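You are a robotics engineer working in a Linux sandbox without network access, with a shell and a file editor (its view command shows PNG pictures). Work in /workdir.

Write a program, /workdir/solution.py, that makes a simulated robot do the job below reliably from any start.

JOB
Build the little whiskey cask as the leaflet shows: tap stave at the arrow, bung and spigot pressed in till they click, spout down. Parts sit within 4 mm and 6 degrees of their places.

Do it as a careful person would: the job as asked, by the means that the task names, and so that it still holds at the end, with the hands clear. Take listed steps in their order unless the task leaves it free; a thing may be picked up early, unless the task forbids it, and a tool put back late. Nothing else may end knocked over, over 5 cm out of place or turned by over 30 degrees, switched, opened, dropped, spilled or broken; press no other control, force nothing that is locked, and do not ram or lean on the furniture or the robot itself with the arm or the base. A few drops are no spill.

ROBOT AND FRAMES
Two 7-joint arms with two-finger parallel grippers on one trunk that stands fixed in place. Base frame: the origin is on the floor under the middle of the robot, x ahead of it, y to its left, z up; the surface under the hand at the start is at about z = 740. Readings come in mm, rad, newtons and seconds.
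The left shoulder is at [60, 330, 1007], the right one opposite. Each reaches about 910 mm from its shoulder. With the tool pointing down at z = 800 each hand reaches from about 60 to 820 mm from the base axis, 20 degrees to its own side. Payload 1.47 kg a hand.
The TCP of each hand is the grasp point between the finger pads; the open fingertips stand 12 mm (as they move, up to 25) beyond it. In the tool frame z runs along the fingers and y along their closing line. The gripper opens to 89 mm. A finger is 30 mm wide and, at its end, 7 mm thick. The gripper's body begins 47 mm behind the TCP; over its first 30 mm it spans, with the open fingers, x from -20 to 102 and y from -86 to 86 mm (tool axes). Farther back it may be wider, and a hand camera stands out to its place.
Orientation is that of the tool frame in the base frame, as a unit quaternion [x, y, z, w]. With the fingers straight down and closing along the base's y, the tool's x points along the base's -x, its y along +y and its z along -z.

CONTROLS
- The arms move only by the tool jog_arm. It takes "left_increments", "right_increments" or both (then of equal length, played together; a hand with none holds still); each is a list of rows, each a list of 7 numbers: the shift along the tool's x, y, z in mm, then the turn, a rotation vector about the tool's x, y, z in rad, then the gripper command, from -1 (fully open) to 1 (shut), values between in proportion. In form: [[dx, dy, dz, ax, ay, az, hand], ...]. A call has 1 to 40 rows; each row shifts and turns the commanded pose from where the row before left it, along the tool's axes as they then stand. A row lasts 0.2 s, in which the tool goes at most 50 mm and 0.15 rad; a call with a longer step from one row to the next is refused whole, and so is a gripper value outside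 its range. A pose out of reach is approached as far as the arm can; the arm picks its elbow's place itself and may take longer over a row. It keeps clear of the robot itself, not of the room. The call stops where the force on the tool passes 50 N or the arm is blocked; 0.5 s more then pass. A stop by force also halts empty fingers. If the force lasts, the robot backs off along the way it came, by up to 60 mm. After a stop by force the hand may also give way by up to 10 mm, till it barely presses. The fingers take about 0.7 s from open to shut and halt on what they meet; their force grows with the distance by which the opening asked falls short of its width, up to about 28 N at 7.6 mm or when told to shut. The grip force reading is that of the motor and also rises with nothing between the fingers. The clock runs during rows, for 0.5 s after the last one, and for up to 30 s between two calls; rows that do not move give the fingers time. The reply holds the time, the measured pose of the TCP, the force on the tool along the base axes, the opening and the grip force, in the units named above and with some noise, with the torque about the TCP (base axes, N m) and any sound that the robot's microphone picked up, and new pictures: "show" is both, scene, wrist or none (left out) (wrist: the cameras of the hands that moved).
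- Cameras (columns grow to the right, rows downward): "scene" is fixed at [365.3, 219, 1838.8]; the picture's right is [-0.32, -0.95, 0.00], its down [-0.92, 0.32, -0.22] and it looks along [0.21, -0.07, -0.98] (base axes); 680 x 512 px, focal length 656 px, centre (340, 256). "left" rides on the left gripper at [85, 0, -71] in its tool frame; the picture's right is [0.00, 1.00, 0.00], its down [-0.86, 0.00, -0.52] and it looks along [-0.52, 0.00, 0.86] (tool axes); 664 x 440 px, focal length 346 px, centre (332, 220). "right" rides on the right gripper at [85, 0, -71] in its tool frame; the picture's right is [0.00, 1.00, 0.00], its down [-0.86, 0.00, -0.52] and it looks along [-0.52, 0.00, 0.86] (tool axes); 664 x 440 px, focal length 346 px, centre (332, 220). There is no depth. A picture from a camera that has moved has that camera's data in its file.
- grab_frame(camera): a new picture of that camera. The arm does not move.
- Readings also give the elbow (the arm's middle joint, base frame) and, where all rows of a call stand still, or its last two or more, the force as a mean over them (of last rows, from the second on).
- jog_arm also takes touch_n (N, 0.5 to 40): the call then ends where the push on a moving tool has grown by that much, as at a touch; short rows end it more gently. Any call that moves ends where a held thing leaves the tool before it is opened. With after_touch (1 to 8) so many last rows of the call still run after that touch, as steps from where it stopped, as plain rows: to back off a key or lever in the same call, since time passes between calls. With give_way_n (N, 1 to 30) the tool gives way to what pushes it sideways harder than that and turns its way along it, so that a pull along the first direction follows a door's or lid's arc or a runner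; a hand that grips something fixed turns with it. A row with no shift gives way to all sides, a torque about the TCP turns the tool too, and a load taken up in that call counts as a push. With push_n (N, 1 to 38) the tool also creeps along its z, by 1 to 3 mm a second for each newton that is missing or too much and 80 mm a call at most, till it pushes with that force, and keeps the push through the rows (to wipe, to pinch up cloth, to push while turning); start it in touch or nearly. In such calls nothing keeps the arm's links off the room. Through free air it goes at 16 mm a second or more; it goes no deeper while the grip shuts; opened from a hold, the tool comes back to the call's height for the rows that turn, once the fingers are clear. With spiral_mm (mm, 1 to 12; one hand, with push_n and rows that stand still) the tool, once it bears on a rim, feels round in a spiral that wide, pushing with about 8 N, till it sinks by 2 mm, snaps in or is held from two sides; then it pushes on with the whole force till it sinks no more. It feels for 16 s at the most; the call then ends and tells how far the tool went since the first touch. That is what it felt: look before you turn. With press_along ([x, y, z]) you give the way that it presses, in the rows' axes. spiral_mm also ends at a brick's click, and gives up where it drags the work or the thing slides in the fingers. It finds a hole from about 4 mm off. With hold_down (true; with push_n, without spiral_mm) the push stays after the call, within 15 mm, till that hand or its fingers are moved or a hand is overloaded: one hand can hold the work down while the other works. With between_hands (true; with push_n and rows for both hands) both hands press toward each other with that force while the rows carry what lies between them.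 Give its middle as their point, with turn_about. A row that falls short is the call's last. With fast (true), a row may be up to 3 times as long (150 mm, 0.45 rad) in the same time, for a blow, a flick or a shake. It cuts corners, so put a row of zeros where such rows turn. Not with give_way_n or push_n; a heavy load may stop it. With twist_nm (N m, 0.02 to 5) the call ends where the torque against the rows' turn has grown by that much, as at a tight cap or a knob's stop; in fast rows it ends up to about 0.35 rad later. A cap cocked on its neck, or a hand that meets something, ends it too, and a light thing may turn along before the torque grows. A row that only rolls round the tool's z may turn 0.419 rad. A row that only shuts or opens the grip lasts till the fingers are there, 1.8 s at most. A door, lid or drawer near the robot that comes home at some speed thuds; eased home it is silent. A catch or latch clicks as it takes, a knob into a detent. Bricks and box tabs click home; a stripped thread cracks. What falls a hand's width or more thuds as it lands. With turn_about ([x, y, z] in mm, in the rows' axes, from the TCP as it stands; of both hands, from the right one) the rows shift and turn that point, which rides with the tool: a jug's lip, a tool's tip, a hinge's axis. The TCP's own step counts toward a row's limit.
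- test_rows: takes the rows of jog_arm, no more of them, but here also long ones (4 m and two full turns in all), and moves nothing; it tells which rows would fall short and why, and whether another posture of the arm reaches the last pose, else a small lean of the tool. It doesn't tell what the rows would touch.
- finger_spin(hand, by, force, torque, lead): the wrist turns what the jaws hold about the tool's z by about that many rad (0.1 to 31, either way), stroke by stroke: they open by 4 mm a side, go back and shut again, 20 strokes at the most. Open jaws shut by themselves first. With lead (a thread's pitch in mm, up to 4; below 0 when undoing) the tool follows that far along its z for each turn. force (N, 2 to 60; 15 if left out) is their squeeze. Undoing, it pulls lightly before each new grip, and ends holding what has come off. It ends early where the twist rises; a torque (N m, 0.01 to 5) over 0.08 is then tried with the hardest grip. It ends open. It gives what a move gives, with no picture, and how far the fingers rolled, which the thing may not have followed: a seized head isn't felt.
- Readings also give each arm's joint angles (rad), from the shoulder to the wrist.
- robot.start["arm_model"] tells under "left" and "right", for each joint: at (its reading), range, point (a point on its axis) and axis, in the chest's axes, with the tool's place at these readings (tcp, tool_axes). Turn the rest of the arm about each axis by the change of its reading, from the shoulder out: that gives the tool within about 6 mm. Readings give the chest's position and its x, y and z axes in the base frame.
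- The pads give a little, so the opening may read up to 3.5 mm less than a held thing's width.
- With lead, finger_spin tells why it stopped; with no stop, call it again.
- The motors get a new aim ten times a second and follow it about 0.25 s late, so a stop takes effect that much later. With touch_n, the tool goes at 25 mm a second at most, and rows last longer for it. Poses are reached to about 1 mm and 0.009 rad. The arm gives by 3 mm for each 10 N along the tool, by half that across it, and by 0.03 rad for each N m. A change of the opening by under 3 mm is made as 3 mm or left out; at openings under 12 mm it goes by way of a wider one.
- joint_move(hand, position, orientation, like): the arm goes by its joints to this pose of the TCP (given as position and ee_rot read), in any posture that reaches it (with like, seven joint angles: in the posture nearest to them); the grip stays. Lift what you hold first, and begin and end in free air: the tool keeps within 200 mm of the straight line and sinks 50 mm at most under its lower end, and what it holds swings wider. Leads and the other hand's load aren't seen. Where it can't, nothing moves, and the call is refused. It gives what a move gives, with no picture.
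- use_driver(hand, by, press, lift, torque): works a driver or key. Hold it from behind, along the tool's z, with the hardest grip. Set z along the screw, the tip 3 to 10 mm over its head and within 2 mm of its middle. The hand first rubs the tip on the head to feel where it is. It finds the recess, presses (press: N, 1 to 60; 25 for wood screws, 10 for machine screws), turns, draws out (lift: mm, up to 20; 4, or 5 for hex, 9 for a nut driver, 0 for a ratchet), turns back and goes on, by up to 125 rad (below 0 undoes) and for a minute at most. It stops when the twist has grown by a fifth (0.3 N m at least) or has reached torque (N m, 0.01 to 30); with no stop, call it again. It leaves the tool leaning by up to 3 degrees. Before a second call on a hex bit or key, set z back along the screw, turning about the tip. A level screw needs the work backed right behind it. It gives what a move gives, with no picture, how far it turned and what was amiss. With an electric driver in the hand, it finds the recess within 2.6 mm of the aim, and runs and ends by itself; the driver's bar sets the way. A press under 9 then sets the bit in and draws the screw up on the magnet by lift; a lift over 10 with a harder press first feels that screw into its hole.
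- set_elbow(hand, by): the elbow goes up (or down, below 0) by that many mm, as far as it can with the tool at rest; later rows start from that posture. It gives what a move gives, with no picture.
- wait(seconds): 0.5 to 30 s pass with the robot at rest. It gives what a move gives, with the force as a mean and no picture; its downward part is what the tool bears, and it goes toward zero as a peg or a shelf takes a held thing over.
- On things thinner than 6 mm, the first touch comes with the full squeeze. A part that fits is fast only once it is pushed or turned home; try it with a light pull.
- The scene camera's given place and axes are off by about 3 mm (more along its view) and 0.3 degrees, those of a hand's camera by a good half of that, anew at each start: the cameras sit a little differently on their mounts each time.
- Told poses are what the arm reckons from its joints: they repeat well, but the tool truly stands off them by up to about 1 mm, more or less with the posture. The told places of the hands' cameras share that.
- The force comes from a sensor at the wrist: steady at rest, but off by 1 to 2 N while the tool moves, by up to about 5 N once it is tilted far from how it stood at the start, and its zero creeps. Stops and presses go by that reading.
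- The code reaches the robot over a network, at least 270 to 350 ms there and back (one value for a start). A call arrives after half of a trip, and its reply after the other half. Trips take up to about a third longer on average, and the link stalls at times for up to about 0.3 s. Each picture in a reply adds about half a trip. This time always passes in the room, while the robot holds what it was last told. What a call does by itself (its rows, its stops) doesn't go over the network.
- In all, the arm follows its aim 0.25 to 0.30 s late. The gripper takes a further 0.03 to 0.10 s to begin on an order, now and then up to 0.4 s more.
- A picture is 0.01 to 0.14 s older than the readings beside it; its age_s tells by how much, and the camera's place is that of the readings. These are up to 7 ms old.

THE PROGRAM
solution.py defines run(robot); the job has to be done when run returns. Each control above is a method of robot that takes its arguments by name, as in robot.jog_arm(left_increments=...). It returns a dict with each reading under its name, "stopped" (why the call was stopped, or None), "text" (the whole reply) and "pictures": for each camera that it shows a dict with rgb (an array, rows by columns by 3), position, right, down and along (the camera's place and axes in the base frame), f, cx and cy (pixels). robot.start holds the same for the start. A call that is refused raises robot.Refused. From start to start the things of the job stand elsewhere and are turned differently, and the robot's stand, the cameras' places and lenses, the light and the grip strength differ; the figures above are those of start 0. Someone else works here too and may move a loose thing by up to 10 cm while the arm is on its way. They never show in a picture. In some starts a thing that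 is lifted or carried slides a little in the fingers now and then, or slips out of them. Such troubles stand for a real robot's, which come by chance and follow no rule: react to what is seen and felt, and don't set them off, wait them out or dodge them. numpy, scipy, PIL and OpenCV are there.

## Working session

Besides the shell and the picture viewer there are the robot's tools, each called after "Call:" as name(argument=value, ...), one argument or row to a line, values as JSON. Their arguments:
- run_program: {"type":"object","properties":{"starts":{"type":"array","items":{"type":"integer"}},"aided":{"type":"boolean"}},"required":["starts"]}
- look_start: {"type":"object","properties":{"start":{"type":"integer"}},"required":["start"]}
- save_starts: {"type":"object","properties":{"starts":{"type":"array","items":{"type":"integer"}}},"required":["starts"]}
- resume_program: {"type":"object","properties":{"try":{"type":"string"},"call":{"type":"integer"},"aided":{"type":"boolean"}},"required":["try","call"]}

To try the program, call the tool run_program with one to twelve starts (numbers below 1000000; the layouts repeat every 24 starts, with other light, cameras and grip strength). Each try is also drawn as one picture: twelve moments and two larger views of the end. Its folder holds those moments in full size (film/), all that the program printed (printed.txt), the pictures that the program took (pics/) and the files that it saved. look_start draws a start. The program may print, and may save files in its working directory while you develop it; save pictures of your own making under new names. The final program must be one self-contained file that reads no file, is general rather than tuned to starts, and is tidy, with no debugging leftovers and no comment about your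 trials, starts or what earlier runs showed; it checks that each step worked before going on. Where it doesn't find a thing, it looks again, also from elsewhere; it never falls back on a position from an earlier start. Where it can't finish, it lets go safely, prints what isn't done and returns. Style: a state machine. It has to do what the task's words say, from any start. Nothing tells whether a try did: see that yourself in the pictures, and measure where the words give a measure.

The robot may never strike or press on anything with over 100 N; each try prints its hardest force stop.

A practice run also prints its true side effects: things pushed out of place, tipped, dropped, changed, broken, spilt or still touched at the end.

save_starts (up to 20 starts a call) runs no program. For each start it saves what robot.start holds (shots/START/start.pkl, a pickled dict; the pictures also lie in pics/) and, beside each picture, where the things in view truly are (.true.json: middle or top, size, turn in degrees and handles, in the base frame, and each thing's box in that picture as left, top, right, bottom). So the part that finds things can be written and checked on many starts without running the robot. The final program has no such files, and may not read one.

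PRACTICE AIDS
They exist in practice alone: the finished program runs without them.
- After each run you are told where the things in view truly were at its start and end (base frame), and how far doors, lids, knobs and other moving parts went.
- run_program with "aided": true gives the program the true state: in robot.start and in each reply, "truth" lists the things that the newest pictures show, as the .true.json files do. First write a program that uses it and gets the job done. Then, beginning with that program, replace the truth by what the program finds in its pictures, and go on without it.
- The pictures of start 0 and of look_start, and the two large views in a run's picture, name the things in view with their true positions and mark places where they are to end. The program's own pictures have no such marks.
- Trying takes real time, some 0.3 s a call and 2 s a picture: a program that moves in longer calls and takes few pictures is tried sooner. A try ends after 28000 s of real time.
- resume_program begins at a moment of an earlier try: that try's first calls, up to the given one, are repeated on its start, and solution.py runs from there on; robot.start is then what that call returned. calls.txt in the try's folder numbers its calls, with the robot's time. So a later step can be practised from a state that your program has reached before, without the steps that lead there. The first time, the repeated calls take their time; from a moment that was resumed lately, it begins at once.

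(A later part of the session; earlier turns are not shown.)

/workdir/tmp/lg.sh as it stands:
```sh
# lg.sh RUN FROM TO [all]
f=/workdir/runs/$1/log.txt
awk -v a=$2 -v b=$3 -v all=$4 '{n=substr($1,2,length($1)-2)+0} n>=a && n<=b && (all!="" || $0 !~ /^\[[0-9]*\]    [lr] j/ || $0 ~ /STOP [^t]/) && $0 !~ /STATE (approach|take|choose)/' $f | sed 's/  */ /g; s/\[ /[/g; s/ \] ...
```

Call:
run_program(
  starts=[241,242,243,244],
)

```text
start 241: the program ran to its end; ended at 1387 s after 844 calls; force stops 0; side effects: none; picture: runs/020_start241/film.png
truly, at the start (base frame, mm): cask stand middle [592.0, 60.0, 761.0], turned -90.0 degrees; tap stave middle [566.0, 357.0, 808.0], turned -90.0 degrees; oak stave middle [400.0, 252.0, 748.0], turned 122.0 degrees; oak stave middle [534.0, 193.0, 749.0], turned 0.0 degrees; oak stave middle [590.0, 432.0, 748.0], turned -151.0 degrees; oak stave middle [670.0, 298.0, 768.0], turned 82.0 degrees; oak stave middle [618.0, 220.0, 808.0], turned 33.0 degrees; oak stave middle [710.0, 451.0, 748.0], turned 106.0 degrees; oak stave middle [691.0, 382.0, 755.0], turned -172.0 degrees; iron hoop middle [414.0, -52.0, 746.0], turned -78.0 degrees; copper hoop middle [724.0, -100.0, 746.0], turned -84.0 degrees; brass hoop middle [423.0, -285.0, 746.0], turned -151.0 degrees; cask head middle [826.0, -271.0, 754.0], turned 114.0 degrees; bung middle [761.0, 13.0, 762.0], turned -84.0 degrees; brass spigot middle [757.0, 66.0, 773.0], turned -84.0 degrees; finial middle [570.0, -405.0, 759.0], turned -90.0 degrees
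truly, at the end (base frame, mm): cask stand middle [593.0, 60.0, 761.0], turned -90.0 degrees; tap stave middle [552.0, 60.0, 826.0], turned -90.0 degrees; oak stave middle [605.0, 9.0, 826.0], turned 0.0 degrees; oak stave middle [606.0, 112.0, 826.0], turned 180.0 degrees; oak stave middle [568.0, 24.0, 826.0], turned -45.0 degrees; oak stave middle [569.0, 97.0, 826.0], turned -135.0 degrees; oak stave middle [643.0, 95.0, 826.0], turned 134.0 degrees; iron hoop middle [605.0, 60.0, 840.0], turned -70.0 degrees; copper hoop middle [605.0, 60.0, 860.0], turned -123.0 degrees; brass hoop middle [605.0, 60.0, 881.0], turned -106.0 degrees; cask head middle [605.0, 59.0, 896.0], turned 79.0 degrees; bung middle [605.0, 59.0, 910.0], turned -148.0 degrees; brass spigot middle [757.0, 66.0, 773.0], turned -84.0 degrees; finial middle [570.0, -405.0, 759.0], turned -90.0 degrees; finial middle [570.0, -475.0, 759.0], turned -90.0 degrees; spreader disc middle [570.0, -545.0, 753.0], turned -90.0 degrees
take: the oak stave slipped out of the left hand
set_stave: the stave met something on its way down
set_stave: the stave met something on its way down
press_home: the bung doesn't click
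choose: no bung can be taken
choose: no bung can be taken
choose: no bung can be taken
END recover built 12 calls 841

start 242: the program ran to its end; ended at 1903 s after 1021 calls; force stops 0; side effects: cask head is still touched; picture: runs/020_start242/film.png
truly, at the start (base frame, mm): cask stand middle [572.0, 73.0, 761.0], turned 97.0 degrees; tap stave middle [566.0, 357.0, 808.0], turned -90.0 degrees; oak stave middle [607.0, 320.0, 808.0], turned -117.0 degrees; oak stave middle [663.0, 241.0, 769.0], turned -90.0 degrees; oak stave middle [647.0, 455.0, 748.0], turned 69.0 degrees; oak stave middle [760.0, 280.0, 765.0], turned 73.0 degrees; oak stave middle [713.0, 201.0, 754.0], turned -46.0 degrees; oak stave middle [873.0, 311.0, 802.0], turned 46.0 degrees; oak stave middle [814.0, 321.0, 749.0], turned -31.0 degrees; iron hoop middle [551.0, -110.0, 746.0], turned -90.0 degrees; copper hoop middle [729.0, -107.0, 746.0], turned -99.0 degrees; brass hoop middle [487.0, -268.0, 746.0], turned 56.0 degrees; cask head middle [722.0, -269.0, 754.0], turned 122.0 degrees; bung middle [804.0, 13.0, 752.0], turned -164.0 degrees; brass spigot middle [726.0, 82.0, 773.0], turned -91.0 degrees; stave holder middle [650.0, 285.0, 750.0], turned -90.0 degrees
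truly, at the end (base frame, mm): cask stand middle [572.0, 73.0, 761.0], turned 97.0 degrees; tap stave middle [612.0, 79.0, 826.0], turned 98.0 degrees; oak stave middle [591.0, 113.0, 826.0], turned 142.0 degrees; oak stave middle [519.0, 104.0, 826.0], turned -129.0 degrees; oak stave middle [553.0, 123.0, 826.0], turned -174.0 degrees; oak stave middle [566.0, 21.0, 826.0], turned 7.0 degrees; oak stave middle [600.0, 40.0, 826.0], turned 52.0 degrees; oak stave middle [508.0, 65.0, 826.0], turned -83.0 degrees; oak stave middle [529.0, 30.0, 826.0], turned -38.0 degrees; iron hoop middle [559.0, 71.0, 840.0], turned -19.0 degrees; copper hoop middle [559.0, 72.0, 860.0], turned -74.0 degrees; brass hoop middle [559.0, 71.0, 881.0], turned 130.0 degrees; cask head middle [582.0, -44.0, 755.0], turned -100.0 degrees; bung middle [804.0, 13.0, 752.0], turned -164.0 degrees; brass spigot middle [726.0, 82.0, 773.0], turned -91.0 degrees; tap holder middle [724.0, 57.0, 753.0], turned -91.0 degrees
set_down: the oak stave didn't stay as it was set down
set_down: the oak stave slipped out of the left hand
take: the oak stave slipped out of the left hand
take: the oak stave slipped out of the left hand
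set_down: the oak stave slipped out of the left hand
set_down: the oak stave didn't stay as it was set down
set_stave: the oak stave isn't in its place
set_stave: the oak stave isn't in its place
set_head: the head slipped out of the right hand
choose: no head can be taken
take: the fingers met something on the way to the head
take: the fingers met something on the way to the head
END recover built 11 calls 1019

start 243: the program ran to its end; ended at 577 s after 307 calls; force stops 0; side effects: none; picture: runs/020_start243/film.png
truly, at the start (base frame, mm): cask stand middle [611.0, 64.0, 761.0], turned -90.0 degrees; tap stave middle [566.0, 357.0, 808.0], turned -90.0 degrees; oak stave middle [568.0, 285.0, 808.0], turned -90.0 degrees; oak stave middle [376.0, 179.0, 748.0], turned -1.0 degrees; oak stave middle [623.0, 440.0, 748.0], turned 122.0 degrees; oak stave middle [786.0, 401.0, 750.0], turned 84.0 degrees; oak stave middle [631.0, 152.0, 773.0], turned 14.0 degrees; oak stave middle [823.0, 342.0, 802.0], turned 28.0 degrees; oak stave middle [767.0, 320.0, 750.0], turned -3.0 degrees; iron hoop middle [554.0, -119.0, 746.0], turned -88.0 degrees; copper hoop middle [740.0, -100.0, 746.0], turned -90.0 degrees; brass hoop middle [482.0, -282.0, 746.0], turned -54.0 degrees; cask head middle [739.0, -251.0, 754.0], turned 116.0 degrees; bung middle [768.0, -3.0, 752.0], turned -54.0 degrees; brass spigot middle [766.0, 113.0, 773.0], turned -102.0 degrees; finial middle [570.0, -405.0, 759.0], turned -90.0 degrees
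truly, at the end (base frame, mm): cask stand middle [611.0, 64.0, 761.0], turned -90.0 degrees; tap stave middle [570.0, 65.0, 826.0], turned -92.0 degrees; oak stave middle [622.0, 12.0, 826.0], turned -1.0 degrees; oak stave middle [429.0, 244.0, 748.0], turned 0.0 degrees; oak stave middle [623.0, 440.0, 748.0], turned 122.0 degrees; oak stave middle [786.0, 402.0, 750.0], turned 84.0 degrees; oak stave middle [586.0, 28.0, 826.0], turned -46.0 degrees; oak stave middle [659.0, 27.0, 826.0], turned 44.0 degrees; oak stave middle [767.0, 320.0, 749.0], turned -3.0 degrees; iron hoop middle [554.0, -119.0, 746.0], turned -88.0 degrees; copper hoop middle [740.0, -100.0, 746.0], turned -90.0 degrees; brass hoop middle [482.0, -282.0, 746.0], turned -54.0 degrees; cask head middle [739.0, -251.0, 754.0], turned 116.0 degrees; bung middle [768.0, -3.0, 752.0], turned -54.0 degrees; brass spigot middle [766.0, 113.0, 773.0], turned -102.0 degrees; stave holder middle [650.0, 285.0, 750.0], turned -90.0 degrees
approach: the oak stave isn't where it was
approach: the oak stave isn't where it was
approach: the oak stave isn't where it was
approach: the oak stave isn't where it was
END recover built 4 calls 307

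start 244: the program ran to its end; ended at 1573 s after 976 calls; force stops 1, the hardest at 50 N; side effects: none; picture: runs/020_start244/film.png
truly, at the start (base frame, mm): cask stand middle [587.0, 58.0, 761.0], turned -94.0 degrees; tap stave middle [423.0, 366.0, 808.0], turned -70.0 degrees; oak stave middle [400.0, 262.0, 749.0], turned -174.0 degrees; oak stave middle [404.0, 188.0, 755.0], turned 105.0 degrees; oak stave middle [510.0, 515.0, 748.0], turned -165.0 degrees; oak stave middle [493.0, 309.0, 754.0], turned -162.0 degrees; oak stave middle [615.0, 251.0, 754.0], turned 1.0 degrees; oak stave middle [566.0, 526.0, 748.0], turned 13.0 degrees; oak stave middle [780.0, 243.0, 802.0], turned 63.0 degrees; iron hoop middle [573.0, -130.0, 746.0], turned 1.0 degrees; copper hoop middle [729.0, -110.0, 746.0], turned -81.0 degrees; brass hoop middle [399.0, -237.0, 746.0], turned -123.0 degrees; cask head middle [694.0, -270.0, 754.0], turned -9.0 degrees; bung middle [705.0, 27.0, 752.0], turned 179.0 degrees; brass spigot middle [754.0, 144.0, 773.0], turned -79.0 degrees; stave holder middle [526.0, 327.0, 750.0], turned -70.0 degrees
truly, at the end (base frame, mm): cask stand middle [588.0, 58.0, 761.0], turned -94.0 degrees; tap stave middle [547.0, 60.0, 826.0], turned -95.0 degrees; oak stave middle [634.0, 18.0, 826.0], turned 40.0 degrees; oak stave middle [596.0, 5.0, 826.0], turned -4.0 degrees; oak stave middle [561.0, 23.0, 826.0], turned -50.0 degrees; iron hoop middle [600.0, 57.0, 840.0], turned -85.0 degrees; copper hoop middle [600.0, 57.0, 860.0], turned -103.0 degrees; brass hoop middle [600.0, 57.0, 881.0], turned -56.0 degrees; cask head middle [598.0, 57.0, 896.0], turned -42.0 degrees; bung middle [598.0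, 57.0, 910.0], turned -132.0 degrees; brass spigot middle [754.0, 144.0, 773.0], turned -79.0 degrees; tap holder middle [758.0, 119.0, 753.0], turned -79.0 degrees; finial middle [570.0, -405.0, 759.0], turned -90.0 degrees; finial middle [570.0, -475.0, 759.0], turned -90.0 degrees; spreader disc middle [570.0, -545.0, 753.0], turned -90.0 degrees; plain pillar middle [645.0, -545.0, 798.0], turned -90.0 degrees
choose: no tap stave can be taken
approach: the oak stave isn't where it was
take: the oak stave isn't between the fingers as it should be
choose: no oak stave can be taken
set_down: the bung slipped out of the right hand
press_home: the bung doesn't click
press_home: the bung doesn't click
press_home: the bung doesn't click
press_home: the bung doesn't click
END recover built 13 calls 973
```

```bash
cd /workdir; for s in 241 242 243 244; do cp $(ls runs/020_start$s/state*.pkl | head -1) tmp/dump/$((s%24)).pkl; done; head -2 runs/020_start241/log.txt; n=$(grep "CONFIRM 11" runs/020_start241/log.txt | sed 's/^\[\([0-9]*\)\].*/\1/'); W=150 bash tmp/lg.sh 020_start241 $n $((n+62)) all | grep -v "^\[[0-9]*\] [lr] join"
```

```text
[0] cwd /workdir/runs/020_start241
[0] STATE survey built 0 real 0
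[711] refit head True 0.49 [604.6 56.9 894.1] tilt 1.2 [-1.6 -2.7 -0.7 -0.7 -0.2 -1.2]
[711] CONFIRM 11 head [2.8 1.2] [0.8 2.4 -1. 1.2 -0. 58.5]
[713] l jog_ 8 [730.5 81.2 868.1] w 88.8 F [0.5 0.3 -0.9] t 1163.2
[717] refit bung True 0.50 [760.9 10.5 761.5] tilt 0.0 [-0.7 -1. -0.3 1.2 0.2 2.5]
[717] TAKE left bung [761. 10. 762.] tilt 0 cost 2.8 final 1 width 23.3 open 39.3 at [1.6 0.9 30.2] way [-0.22 -0.13 -0.97] down 15
[718] l jog_ 1 [740.9 18.2 864.1] w 39.6 F [0.6 0.5 -0.5] t 1171.0
[719] l jog_ 1 [740.9 18.2 864.1] w 39.6 F [0.7 0.4 -0.5] t 1172.0
[720] l jog_ 2 [751.3 14.9 826.8] w 39.6 F [0.7 0.7 -0.6] t 1173.4
[721] l jog_ 1 [751. 14.9 826.4] w 39.6 F [0.8 0.5 -0.4] t 1174.5
[722] l jog_ 8 T [759.7 11.3 791.2] w 39.6 F [0.9 0.5 -0.6] t 1176.9
[722] feel left -0.1
[723] l jog_ 1 [759.6 11.3 791.3] w 23.8 F [0.6 0.4 -0.2] t 1178.4
[724] l jog_ 6 [759.2 10.9 865.9] w 23.8 F [0.6 0.9 -0.2] t 1180.4
[724] STATE set_bung built 12 real 1162
[728] r jog_ 1 [503.6 -154.7 951.4] w 88.4 F [-0.7 0.6 -0.6] t 1188.7
[731] load 0.64 [0.3 -0. -2. 0.1 -0.1 0.3]
[731] sighted True [0. -0.1 0.8 0. 0. 0.]
[732] l jog_ 2 [603.5 58.6 954.8] w 23.8 F [0.4 0.6 -0.5] t 1191.8
[733] l jog_ 1 [604.7 58.6 955.7] w 23.8 F [0.5 0.7 -0.4] t 1192.9
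[734] l jog_ 1 [604.8 58.7 956.5] w 23.8 F [0.6 0.8 -0.6] t 1194.1
[736] load 0.66 [-0.4 -0. 0.3 -0.1 -0.4 0.2]
[736] sighted True [0.2 0.2 1.1 0. 0. -0.]
[737] l jog_ 1 [604.6 58.5 956.3] w 23.8 F [0.8 0.5 -0.5] t 1196.2
[738] l jog_ 1 [604.7 58.5 956.4] w 23.8 F [0.8 0.7 -0.5] t 1197.2
[739] l jog_ 1 [604.4 58.5 957.8] w 23.8 F [0.5 0.6 -0.6] t 1198.3
[740] l jog_ 10 T [604.8 58.5 949.8] w 23.8 F [0.7 0.2 0.3] t 1200.6 STOP stopped in row 7 (left hand): the force on the tool changed by as much as wa
[740] feel left 11.9
[741] l jog_ 4 [605.7 57.9 942.6] w 23.8 F [0.8 2. 7.1] t 1218.0
[742] l jog_ 1 [605.4 58. 942.5] w 35.6 F [0.5 0.5 -0.3] t 1219.7
[743] l jog_ 5 [603.6 70.7 984.9] w 35.6 F [0.5 0.9 -0.6] t 1221.5
[745] refit bung True 0.48 [606.2 55.7 914.9] tilt 3.2 [0.2 -0.5 0.4 -2.7 1.9 0.3]
[745] CONFIRM 12 bung [6.2 3.2] [-0.6 3.3 5.1 2.9 -1.4 2.1]
[745] STATE press_home built 13 real 1287
[746] l jog_ 1 [603.6 70.9 984.7] w 0.0 F [0.7 0.7 -0.4] t 1224.2
[748] l jog_ 3 [606.3 56. 960.3] w 0.0 F [0.8 0.5 -0.3] t 1228.7
[749] l jog_ 1 [606.2 56.1 960.6] w 0.0 F [0.7 0.5 -0.2] t 1229.7
[750] l jog_ 10 T [606. 56.1 953.8] w 0.0 F [0.5 1. 0.2] t 1232.0 STOP stopped in row 7 (left hand): the force on the tool changed by as much as was a
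[750] feel left 7.0
[751] l jog_ 1 [606.1 56. 953.8] w 0.0 F [0.5 0.8 1.5] t 1233.0
[752] l jog_ 1 [606.2 55.9 953.7] w 0.0 F [-0.4 1.1 4.2] t 1234.1
[753] l jog_ 1 [606.4 55.8 953.7] w 0.0 F [-0.8 1.5 5.6] t 1235.2
[754] l jog_ 1 [606.5 55.9 953.6] w 0.0 F [-1.4 1. 8.1] t 1236.3
[755] l jog_ 1 [606.7 56. 953.8] w 0.0 F [-1.8 0.9 9.2] t 1237.3
[756] l jog_ 1 [606.6 55.9 953.8] w 0.0 F [-1.1 1.5 11.5] t 1238.6
[757] l jog_ 1 [606.7 55.8 953.8] w 0.0 F [-1.4 1.7 12.7] t 1239.6
[758] l jog_ 1 [607.1 55.3 953.4] w 0.0 F [-2.1 1.7 14.7] t 1240.7
[759] l jog_ 1 [607. 55. 952.2] w 0.0 F [-2.2 1.9 14.7] t 1241.8
[760] l jog_ 1 [606.9 55.1 951.3] w 0.0 F [-1.9 1.4 15.5] t 1242.8
[761] l jog_ 1 [607.2 55.1 950.3] w 0.0 F [-1.9 1.7 16.4] t 1243.9
[762] l jog_ 1 [607.5 55.1 950.3] w 0.0 F [-2.9 2.5 18.] t 1244.9
[763] l jog_ 1 [607.6 55.3 950.2] w 0.0 F [-3.1 2.1 20.2] t 1246.0
[764] l jog_ 1 [607.8 55.3 950.1] w 0.0 F [-3.5 2. 21.4] t 1247.0
[765] l jog_ 1 [607.9 55.3 950.] w 0.0 F [-3.1 2.6 23.7] t 1248.1
[766] l jog_ 1 [608. 55.2 950.] w 0.0 F [-3.4 2.8 24.9] t 1249.2
[767] l jog_ 1 [608.3 55.1 950.] w 0.0 F [-4.4 3.4 27.6] t 1250.2
[768] l jog_ 1 [608.7 54.9 950.] w 0.0 F [-5. 3.7 28.9] t 1251.2
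[769] l jog_ 1 [608.6 54.9 950.1] w 0.0 F [-2.7 2.5 22.4] t 1252.3
[770] l jog_ 4 [605.6 57.7 966.2] w 0.0 F [0.4 0.8 -0.6] t 1254.1
[770] PRINT press_home: the bung doesn't click
[770] STATE recover built 13 real 1373
[770] STATE survey built 13 real 1373
[771] l jog_ 11 [419.2 429.1 1022.1] w 0.0 F [1. 0.5 -0.5] t 1257.9
```

```bash
cd /workdir; ls; wc -l src/*; ls runs | tail -8; cat tmp/sm.sh
```

```text
dev
pics
runs
shots
solution.py
src
src_v1
start0
tmp
   105 src/00_head.py
   111 src/10_shapes.py
   234 src/20_view.py
   331 src/30_find.py
   230 src/40_arm.py
   264 src/50_move.py
   299 src/60_grasp.py
   268 src/70_bench.py
   176 src/75_plan.py
   370 src/80_job.py
  2388 total
019_start240
019_start249
019_start255
019_start279
020_start241
020_start242
020_start243
020_start244
# sm.sh RUN... : short story of runs
for r in "$@"; do echo "== $r"; grep -E "PRINT|TAKE|CONFIRM|END|Error|NO HOLD|stand moved|missing \['" /workdir/runs/$r/log.txt | sed -E 's/  */ /g; s/\[ /[/g; s/ \]/]/g; s/\.([] ])/\1/g' | awk '/CONFIRM/{sub(/\] \[.*/,"]");sub(/^\[[0-9]*\] CONFIRM /,"");printf " => %s\n",$0;next} /TAKE/{sub(/TAKE /,"");sub(/ width.* at /," at ");sub(/oak /,"");if($0~/final 1/){sub(/ final 1.*down/," ! down");printf "%s",$0}else print;next} {print}' | cut -c1-${W:-150}; done
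```

```bash
cd /workdir; cat src/00_head.py src/10_shapes.py src/20_view.py
```

```text
"""Builds the little whiskey cask: staves, hoops, head, bung and spigot, in the leaflet's order.

Lengths are in mm, angles in rad, poses are 4 x 4 matrices in the robot's base frame.
"""
import functools
import heapq
import itertools

import cv2
import numpy as np
from scipy import ndimage
from scipy.linalg import block_diag
from scipy.spatial import cKDTree
from scipy.spatial.transform import Rotation

TABLE = 740.0
X, Y, Z = np.eye(3)
SAME = np.eye(4)


# ---------------------------------------------------------------- geometry

def unit(v):
    v = np.asarray(v, float)
    return v / (np.linalg.norm(v, axis=-1, keepdims=True) + 1e-12)


def norm(v):
    return np.linalg.norm(v, axis=-1)


def rad(degrees):
    return np.radians(degrees)


def about(axis, angle):
    """Rotation matrices about the x (0), y (1) or z (2) axis."""
    angle = np.asarray(angle, float)
    m = np.zeros(angle.shape + (3, 3))
    i, j = (axis + 1) % 3, (axis + 2) % 3
    m[..., axis, axis] = 1
    m[..., i, i] = m[..., j, j] = np.cos(angle)
    m[..., j, i] = np.sin(angle)
    m[..., i, j] = -np.sin(angle)
    return m


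def pose(p=(0, 0, 0), r=None):
    t = np.eye(4)
    t[:3, 3] = p
    if r is not None:
        t[:3, :3] = r
    return t


def turn(axis, angle):
    return pose(r=about(axis, angle))


def frame(z, x):
    """The rotation with this z axis, and its x axis as near to x as can be."""
    z = unit(z)
    x = unit(x - z * np.sum(x * z, axis=-1, keepdims=True))
    return np.stack([x, np.cross(z, x), z], axis=-1)


def inv(t):
    return pose(-t[:3, :3].T @ t[:3, 3], t[:3, :3].T)


def apply(t, points):
    return np.asarray(points, float) @ t[:3, :3].T + t[:3, 3]


def shifted(t, by):
    return pose(t[:3, 3] + by, t[:3, :3])


def nudged(t, step):
    """The pose shifted by step[:3] and turned about its own origin by step[3:], in base axes."""
    return pose(t[:3, 3] + step[:3], Rotation.from_rotvec(step[3:]).as_matrix() @ t[:3, :3])


def offset(a, b):
    """The step that nudges pose a into pose b."""
    return np.r_[b[:3, 3] - a[:3, 3], Rotation.from_matrix(b[:3, :3] @ a[:3, :3].T).as_rotvec()]


def apart(a, b):
    """Distance and angle between two poses."""
    step = offset(a, b)
    return norm(step[:3]), norm(step[3:])


def heading(angle):
    return np.stack([np.cos(angle), np.sin(angle), np.zeros_like(angle)], axis=-1)


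def bearing(v):
    return np.arctan2(v[..., 1], v[..., 0])


def grid(*axes):
    return np.stack(np.meshgrid(*axes, indexing="ij"), axis=-1).reshape(-1, len(axes)).astype(float)


# ---------------------------------------------------------------- shapes of the parts

class Shape:
    """A surface of stacked outlines, with sample points on the edges that can show in a picture."""

    def __init__(self, *solids, spacing=5.0):
        edges, quads = [], []
        for rings in solids:
            rings = np.asarray(rings, float)
            caps = np.broadcast_to(rings[[0, -1]].mean(1, keepdims=True), rings[[0, -1]].shape)
            hollow = np.allclose(rings[0], rings[-1])
            full = np.concatenate([rings[-2:-1], rings] if hollow else [caps[:1], rings, caps[1:]])
            ahead = np.roll(full, -1, axis=1)
            quad = np.stack([full[:-1], ahead[:-1], ahead[1:], full[1:]], axis=2)
            normal = unit(np.cross(quad[:, :, 2] - quad[:, :, 0], quad[:, :, 3] - quad[:, :, 1]))
            middle = quad.mean(2)
            quads.append(quad[int(hollow):].reshape(-1, 4, 3))
            for i, j in np.ndindex(len(full) - 2, full.shape[1]):
                edges.append((full[i + 1, j], ahead[i + 1, j], normal[i, j], normal[i + 1, j], middle[i + 1, j]))
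                if hollow or i < len(full) - 3:
                    edges.append((full[i + 1, j], full[i + 2, j], normal[i + 1, j - 1], normal[i + 1, j],
                                  middle[i + 1, j]))
        a, b, n1, n2, beside = np.array(edges).transpose(1, 0, 2)
        bent = np.sum(n1 * n2, axis=1) < 0.9999
        count = np.maximum(1, np.round(norm(b - a) / spacing)).astype(int) * bent
        k = np.repeat(np.arange(len(a)), count)
        share = np.concatenate([(np.arange(n) + 0.5) / max(n, 1) for n in count])
        self.points = a[k] + (b - a)[k] * share[:, None]
        self.tangents = unit(b - a)[k]
        self.weights = np.minimum(1, norm(b - a)[k] / count[k] / spacing)
        self.normals = np.stack([n1[k], n2[k]])
        self.sharp = np.sum(n1 * n2, axis=1)[k] < 0.75
        self.convex = np.sum((beside - a) * n1, axis=1)[k] < 0
        self.quads = np.concatenate(quads)
        self.corners = np.unique(self.quads.reshape(-1, 3).round(2), axis=0)

    def placed(self, t):
        return apply(t, self.quads)


def block(x, y, z):
    return [[(x[0], y[0], h), (x[1], y[0], h), (x[1], y[1], h), (x[0], y[1], h)] for h in z]


def rounded(x, y, z, r):
    """A block with edges of radius r."""
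    quarter = np.linspace(0, np.pi / 2, 4)
    around = heading((quarter + np.arange(4)[:, None] * np.pi / 2).ravel())
    core = np.repeat([(x[1] - r, y[1] - r, 0), (x[0] + r, y[1] - r, 0), (x[0] + r, y[0] + r, 0), (x[1] - r, y[0] + r, 0)], 4, 0)
    slopes = np.maximum(quarter, 0.15)
    levels = [(np.sin(a), z[0] + r - r * np.cos(a)) for a in slopes]
    levels += [(np.sin(a), z[1] - r + r * np.cos(a)) for a in slopes[::-1]]
    return np.array([core + around * r * out + Z * height for out, height in levels])


def lathe(profile, sides=32):
    """A round solid from (radius, height) pairs; a profile that closes on itself makes a ring."""
    around = heading((np.arange(sides) + 0.5) * 2 * np.pi / sides)
    return np.array([around * radius + Z * height for radius, height in profile])


def stave_rings():
    """A stave about its middle: x across it, y out of the cask, z from its foot to its top."""
    profile = [(0, 11.7), (17.4, 12.1), (50.4, 17), (69.3, 17.2), (69.3, 14.8), (89.8, 14.2), (89.8, 11.9),
               (111, 11.2), (111, 9.4), (125, 8.4)]
    arc = heading(np.pi / 2 + np.linspace(-1, 1, 5) * np.pi / 8)
    inner = [(-17.4, APOTHEM, 0), (17.4, APOTHEM, 0)]
    return np.array([np.r_[inner, arc * (APOTHEM + thick)] + (0, -APOTHEM - 8.5, z - 62.5) for z, thick in profile])


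def socket(x, y):
    return np.array(block((x - 11, x + 11), (y - 26, y + 26), (6, 21)) + block((x - 7.3, x + 7.3), (y - 22.3, y + 22.3), (21, 6)))


def hoop_rings(radius, sides=40):
    return lathe([(radius, 0), (radius, 12.6), (radius - 2.5, 12.6), (radius - 2.5, 0), (radius, 0)], sides)


def ring(radius, height, count):
    return heading(np.arange(count) * 2 * np.pi / count) * radius + Z * height


APOTHEM = 42.0
GROOVE_FLOOR, RIM = 24.0, 42.0
BOSS = pose((0, 11.5, -20.5), frame(Y, Z))  # the face of the tap stave's boss, z pointing out of it
STAVE = Shape(stave_rings(), spacing=4)
TAP_STAVE = Shape(stave_rings(), apply(BOSS, lathe([(11, -5), (11, 0), (5.5, 0), (4.7, -1.5)], 16)), spacing=4)

# The stand about the middle of its ring, x toward the arrow.
STAND = Shape(block((-69, 94), (-69, 69), (0, 11)),
              lathe([(59.7, 11), (59.7, 41.4), (57.3, 41.4), (55.3, 39.4), (55.3, GROOVE_FLOOR)], 40),
              lathe([(45.9, GROOVE_FLOOR), (45.9, 41.6)], 8))
SOCKETS = [(x, y) for x in (-80, 0, 80) for y in (-72, 0, 72) if (x, y) != (80, -72)]
RACK = Shape(block((-100, 100), (-106, 106), (0, 6)), *(socket(x, y) for x, y in SOCKETS), spacing=7)
HOLDER = Shape(block((-29.5, 29.5), (-49.5, 49.5), (0, 5)), lathe([(13.9, 5), (13.9, 22), (8.5, 22), (8.5, 5)], 20) - 28 * Y,
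               block((-21, 7.5), (15.5, 19.3), (5, 27)), block((-21, 7.5), (30.4, 34.2), (5, 27)), spacing=4)
HEAD = Shape(lathe([(38, 0), (38, 8), (52.4, 8), (52.4, 14), (15.9, 14), (15.9, 28.3), (8.6, 28.3), (7.8, 26.5), (7.8, 14)]),
             spacing=4)
# The bung about its shoulder, cap up; the spigot about the root of its shank, which points along x.
BUNG = Shape(lathe([(5.9, -14), (7.6, -10), (7.6, 0), (11.7, 0), (11.7, 13.2), (9, 15)], 16), spacing=2.5)
SPIGOT = Shape(rounded((-27, 0), (-7.8, 7.8), (-7.6, 7.6), 2), rounded((-26.3, -4.5), (-3, 3), (14, 21.5), 2),
               apply(turn(1, np.pi / 2), lathe([(4.4, 0), (4.4, 15.5), (3.2, 17.4)], 12)),
               lathe([(2.5, 7.6), (2.5, 14)], 10) - 15.4 * X, lathe([(4.3, -23), (4.3, -7.6)], 10) - 21.4 * X, spacing=2.5)
LEAFLET = Shape([block((-96, -95), (-210, 210), [4])[0], block((54, 55), (-210, 210), [262])[0]], spacing=10)
# The ends of the open fingers in the tool's frame: a pad and a plate on each side.
FINGERS = Shape(*(block((-half, half), span, (-27, tip - 1)) + block((1 - half, half - 1), span, [tip])
                  for half, inner, outer, tip in ((14.5, 44.35, 46.55, 11.15), (15.5, 46.55, 51.7, 11.7))
                  for span in ((inner, outer), (-outer, -inner))), spacing=2.5)



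# ---------------------------------------------------------------- pictures and fitting shapes to them

def sample(image, uv):
    """The image's values at the points uv (..., 2); zero outside."""
    flat = np.asarray(uv, np.float32).reshape(-1, 2)
    n = len(flat)
    padded = np.zeros((n // 512 + 1, 512, 2), np.float32)
    padded.reshape(-1, 2)[:n] = flat
    values = cv2.remap(image, padded, None, cv2.INTER_LINEAR, borderMode=cv2.BORDER_CONSTANT)
    return values.reshape((-1,) + image.shape[2:])[:n].reshape(uv.shape[:-1] + image.shape[2:])


def blur(image, sigma):
    return cv2.GaussianBlur(image, (0, 0), sigma)


def camera_pose(picture):
    return pose(picture["position"], frame(picture["along"], np.array(picture["right"], float)))


class View:
    """One picture with its camera pose, its colours relative to the bench, and its edges."""

    def __init__(self, picture, mount=np.eye(4), screens=(), bench=None):
        self.told = camera_pose(picture)
        self.pose = self.told @ mount
        self.f = float(picture["f"])
        self.centre = np.array([picture["cx"], picture["cy"]], np.float32) - 0.5
        self.size = np.array(picture["rgb"].shape[1::-1])
        self.screens = np.concatenate([np.zeros((0, 4, 3))] + list(screens))
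        # Highlights are compressed by the camera; undoing that keeps colours alike in sun and shade.
        curve = np.interp(np.arange(256), [0, 190, 218, 245, 255], [0, 190, 222, 267, 297]).astype(np.float32)
        rgb = blur(curve[picture["rgb"]], 0.6)
        smooth = blur(rgb, 0.9) + 4
        red, yellow = np.log(smooth[..., 0] / smooth[..., 1]), np.log(smooth[..., 1] / smooth[..., 2])
        self.bench = self.bench_colour(smooth, red, yellow) if bench is None else bench
        self.red, self.yellow = red - self.bench[0], yellow - self.bench[1]
        self.light = smooth[..., 1] / np.float32(self.bench[2])
        self.clipped = smooth[..., 0] > 288
        r, g, b = cv2.split(rgb)
        k_red, k_yellow = np.exp(self.bench[:2]).astype(np.float32)
        channels = cv2.merge([(r + g + b) / 3, 2.5 * (r / k_red - g), g - k_yellow * b])
        scale = 1 / (blur(channels[..., 0].copy(), 4) + 15)
        gx, gy = (cv2.Scharr(channels, -1, *d, scale=1 / 32) for d in ((1, 0), (0, 1)))
        # Edges as vectors of the doubled angle, so that only the part across a given line can be read off.
        doubled = np.dstack([(gx * gx - gy * gy).sum(2), 2 * (gx * gy).sum(2)])
        self.edges = doubled * (scale / (np.sqrt(norm(doubled)) + 1e-6))[..., None]
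        self.open = (~self.mask(self.screens, 3)).astype(np.float32)
        self.misfits = {}

    def misfit(self, colour):
        """How much each pixel speaks against the colour: ranges of redness, yellowness and brightness."""
        if colour not in self.misfits:
            match = 1
            for image, (low, high), soft in zip((self.red, self.yellow, self.light), colour, (0.05, 0.07, 0.2)):
                match = match * np.clip(0.5 + np.minimum(image - low, high - image) / soft, 0, 1)
            self.misfits[colour] = np.where(self.clipped, np.minimum(1 - match, 0.4), 1 - match) * self.open
        return self.misfits[colour]

    def nearness(self):
        """For eight directions, how near each pixel is to an edge of that direction; stacked into one image."""
        planes = []
        for angle in np.arange(8) * np.pi / 4:
            strength = np.maximum(0, -self.edges @ heading(angle)[:2].astype(np.float32)) ** 2
            plane = strength / (strength + (1.3 * EDGE) ** 2)
            for _ in range(5):
                plane = np.maximum(plane, 0.82 * cv2.dilate(plane, np.ones((3, 3), np.uint8)))
            planes.append((255 * plane * self.open).astype(np.uint8))
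        return np.concatenate(planes)

    def bench_colour(self, smooth, red, yellow):
        """The commonest wood colour in the picture: two colour ratios and its brightness."""
        wood = (smooth[..., 1] > 30) & (smooth[..., 0] < 235) & (red > 0.08) & (yellow > 0.22)
        if wood.sum() < 500:
            return np.array([0.22, 0.4, 100], np.float32)
        counts, bins = np.histogram(red[wood], np.arange(0, 0.7, 0.01))
        wood &= np.abs(red - bins[ndimage.gaussian_filter1d(counts.astype(float), 1.5).argmax()] - 0.005) < 0.04
        return np.array([np.median(c[wood]) for c in (red, yellow, smooth[..., 1])], np.float32)

    @property
    def eye(self):
        return self.pose[:3, 3]

    def doubt(self, point):
        """The axes of the error with which this view alone places a thing."""
        distance = norm(point - self.eye)
        return frame(point - self.eye, self.pose[:3, 0]) * distance * (0.0012, 0.0012, 0.015)

    def project(self, points):
        local = (points - self.eye.astype(points.dtype)) @ self.pose[:3, :3].astype(points.dtype)
        return local[..., :2] * (self.f / np.maximum(local[..., 2:], 1)) + self.centre

    def inside(self, uv, border=3):
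        return ((uv > border) & (uv < self.size - 1 - border)).all(-1)

    def hidden(self, points, quads, depth=1.5):
        """Which points lie more than depth behind one of the quads."""
        corners = quads - self.eye
        normal = np.cross(corners[:, 2] - corners[:, 0], corners[:, 3] - corners[:, 1])
        reach = np.sum(normal * corners.mean(1), axis=1)
        rays = points - self.eye
        uv, box = self.project(points), self.project(quads)
        keep = (reach < 0) & (box.max(1) > uv.min(0, initial=1e9)).all(1) & (box.min(1) < uv.max(0, initial=-1e9)).all(1)
        corners, normal, reach = corners[keep], normal[keep], reach[keep]
        sides = np.cross(corners, np.roll(corners, -1, axis=1)).reshape(-1, 3)
        within = (rays @ sides.T <= 1e-3).reshape(len(rays), len(normal), 4).all(2)
        share = reach / np.minimum(rays @ normal.T, -1e-9)
        return (within & (share < 1 - depth / norm(rays)[:, None])).any(1)

    def mask(self, quads, grow=0):
        """The pixels that the quads cover."""
        image = np.zeros(self.size[::-1], np.uint8)
        front = ((quads - self.eye) @ self.pose[:3, 2]).min(1) > 3
        for corners in np.clip(self.project(quads[front]), -1e4, 1e4):
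            cv2.fillConvexPoly(image, np.round(corners * 4).astype(np.int32), 1, shift=2)
        return (cv2.dilate(image, np.ones((2 * grow + 1,) * 2, np.uint8)) if grow else image) > 0

    def shown_edges(self, shape, t, screens=None, bare=False):
        """The shape's edge samples that this view shows, and their weights; bare leaves out the hands' screens."""
        facing = np.sum(shape.normals * (apply(inv(t), self.eye) - shape.points), axis=2) > 0
        outline = (facing[0] != facing[1]) & shape.convex
        k = np.flatnonzero(outline | (facing[0] & facing[1] & shape.sharp))
        k = k[self.inside(self.project(apply(t, shape.points[k])))]
        quads = [shape.placed(t)] + [self.screens] * (not bare) + [screens] * (screens is not None)
        k = k[~self.hidden(apply(t, shape.points[k]), np.concatenate(quads))]
        return k, shape.weights[k] * np.where(outline[k], 1.0, 0.4)

    def across(self, points, tangents, offsets):
        """Edge strength at the offsets (pixels) across projected edges, with the unit normals used."""
        uv = self.project(points)
        along = unit(self.project(points + 0.5 * tangents) - uv)
        normal = along[:, ::-1] * (1, -1)
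        doubled = np.stack([normal[:, 0] ** 2 - normal[:, 1] ** 2, 2 * normal[:, 0] * normal[:, 1]], axis=1)
        field = sample(self.edges, uv[:, None] + offsets[:, None] * normal[:, None])
        return np.maximum(0, np.sum(field * doubled[:, None], axis=2)), uv, normal

    def pulls(self, shape, t, shown, reach):
        """How far each shown edge sample is from a picture edge: Jacobian by a nudge of t, misses and weights."""
        k, weights = shown
        points = apply(t, shape.points[k])
        offsets = np.arange(-np.ceil(reach * 2) - 1, np.ceil(reach * 2) + 1.1, 0.75)
        strength, uv, normal = self.across(points, shape.tangents[k] @ t[:3, :3].T, offsets)
        left, mid, right = strength[:, :-2], strength[:, 1:-1], strength[:, 2:]
        merit = (mid >= left) * (mid > right) * mid / (mid + EDGE) * np.exp(-0.5 * (offsets[1:-1] / (1.3 * reach)) ** 2)
        rows, best = np.arange(len(k)), merit.argmax(1)
        left, mid, right = left[rows, best], mid[rows, best], right[rows, best]
        miss = offsets[best + 1] + 0.375 * np.clip((left - right) / np.minimum(left - 2 * mid + right, -1e-6), -1, 1)
        depth = (points - self.eye) @ self.pose[:3, 2]
        slope = np.c_[normal * self.f, -np.sum(normal * (uv - self.centre), axis=1)] / depth[:, None] @ self.pose[:3, :3].T
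        trust = (merit[rows, best] > 0) * mid ** 2 / (mid ** 2 + EDGE ** 2)
        return np.c_[slope, np.cross(points - t[:3, 3], slope)], miss, weights * trust

    def agreement(self, shape, t, shown):
        """The weight of the shown samples that lie on a picture edge."""
        if not len(shown[0]):
            return 0.0
        _, miss, weights = self.pulls(shape, t, shown, 1.0)
        return np.sum(weights * np.exp(-0.5 * (miss / 1.1) ** 2))


EDGE = 0.035
FREE = (30, 30, 30, 0.5, 0.5, 0.5)
FLAT = (30, 30, 0.02, 1e-4, 1e-4, 0.5)
IN_HAND = (3, 0.3, 3, 0.04, 0.1, 0.04)
PINNED = (0.02, 0.02, 0.02, 1e-4, 1e-4, 1e-4)


def best_step(parts, prior, home, reach):
    """A robust least-squares step; parts are (Jacobian, misses, weights, Jacobian by that view's own error)."""
    slope, miss, weights = (np.concatenate(p) for p in list(zip(*parts))[:3])
    own = block_diag(*(part[3] for part in parts))
    slope, stiffness = np.c_[slope, own], block_diag(prior, np.eye(own.shape[1]))
    step = np.zeros(len(stiffness))
    pull = stiffness @ np.r_[home, step[len(home):]]
    for scale in (reach, 0.6 * reach, 0.5 * reach):
        weighted = slope.T * (weights / (1 + ((miss - slope @ step) / scale) ** 2) / (2 * reach))
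        step = np.linalg.solve(weighted @ slope + stiffness, weighted @ miss + pull)
    return step[:len(home)]


def fit(shape, t, views, slack=FREE, reaches=(5, 3, 2, 1.2, 1), screens=None, axes=np.eye(3)):
    """Refines the shape's pose on the views' edges; slack is how far it may stray, along and about the axes.

    Gives the pose, the share of its shown edges that the pictures bear out, and how much of them shows.
    """
    both = np.kron(np.eye(2), axes)
    prior = both @ np.diag(1 / np.square(slack)) @ both.T
    first, shown, shown_at = t, None, None
    for reach in reaches:
        if shown is None or np.dot(apart(t, shown_at), (1, 40)) > 5:
            shown, shown_at = [v.shown_edges(shape, t, screens) for v in views], t
        pulls = [(v, *v.pulls(shape, t, s, reach)) for v, s in zip(views, shown) if len(s[0])]
        if not pulls:
            return t, 0.0, 0.0
        parts = [(slope, miss, weights, slope[:, :3] @ v.doubt(t[:3, 3])) for v, slope, miss, weights in pulls]
        t = nudged(t, best_step(parts, prior, offset(t, first), reach))
    total = sum(s[1].sum() for s in shown)
    return t, sum(v.agreement(shape, t, s) for v, s in zip(views, shown)) / (total + 1e-6), total


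def calibrate(shape, t, views, mount, screens, slack=FLAT, tool=None):
    """Finds how a hand's camera sits on its mount from views of one thing.

    With tool, the pose of the tool in the told camera's frame, the open fingers serve as a second mark.
    """
    prior = np.diag(1 / np.square(np.r_[slack, [2.0] * 3, [0.004] * 3, [0.15] * 3, [0.01] * 3]))
    first, fingers, trust = t, np.eye(4), 2 / len(views)
    for reach in (5, 3, 2, 1.5, 1.2, 1):
        parts = []
        for v in views:
            v.pose = v.told @ mount
            marks = [(shape, t, v.shown_edges(shape, t, screens))]
            if tool is not None:
                k, weights = v.shown_edges(FINGERS, v.told @ tool @ fingers, bare=True)
                marks.append((FINGERS, v.told @ tool @ fingers, (k, trust * weights * (FINGERS.points[k, 2] > -24))))
            for mark, at, shown in marks:
                if len(shown[0]):
                    slope, miss, weights = v.pulls(mark, at, shown, reach)
                    lever = slope[:, 3:] + np.cross(at[:3, 3] - v.eye, slope[:, :3])
                    by_mount = -np.c_[slope[:, :3], lever] @ np.kron(np.eye(2), v.told[:3, :3])
                    by_fingers = slope @ np.kron(np.eye(2), at[:3, :3]) * (mark is FINGERS)
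                    slope = slope * (mark is shape)
                    own = slope[:, :3] @ v.doubt(t[:3, 3]) * (len(views) > 1)
                    parts.append((np.c_[slope, by_mount, by_fingers], miss, weights, own))
        if parts:
            step = best_step(parts, prior, np.r_[offset(t, first), offset(mount, SAME), offset(fingers, SAME)], reach)
            t, mount, fingers = nudged(t, step[:6]), nudged(mount, step[6:12]), nudged(fingers, step[12:])
    for v in views:
        v.pose = v.told @ mount
    return t, mount
```

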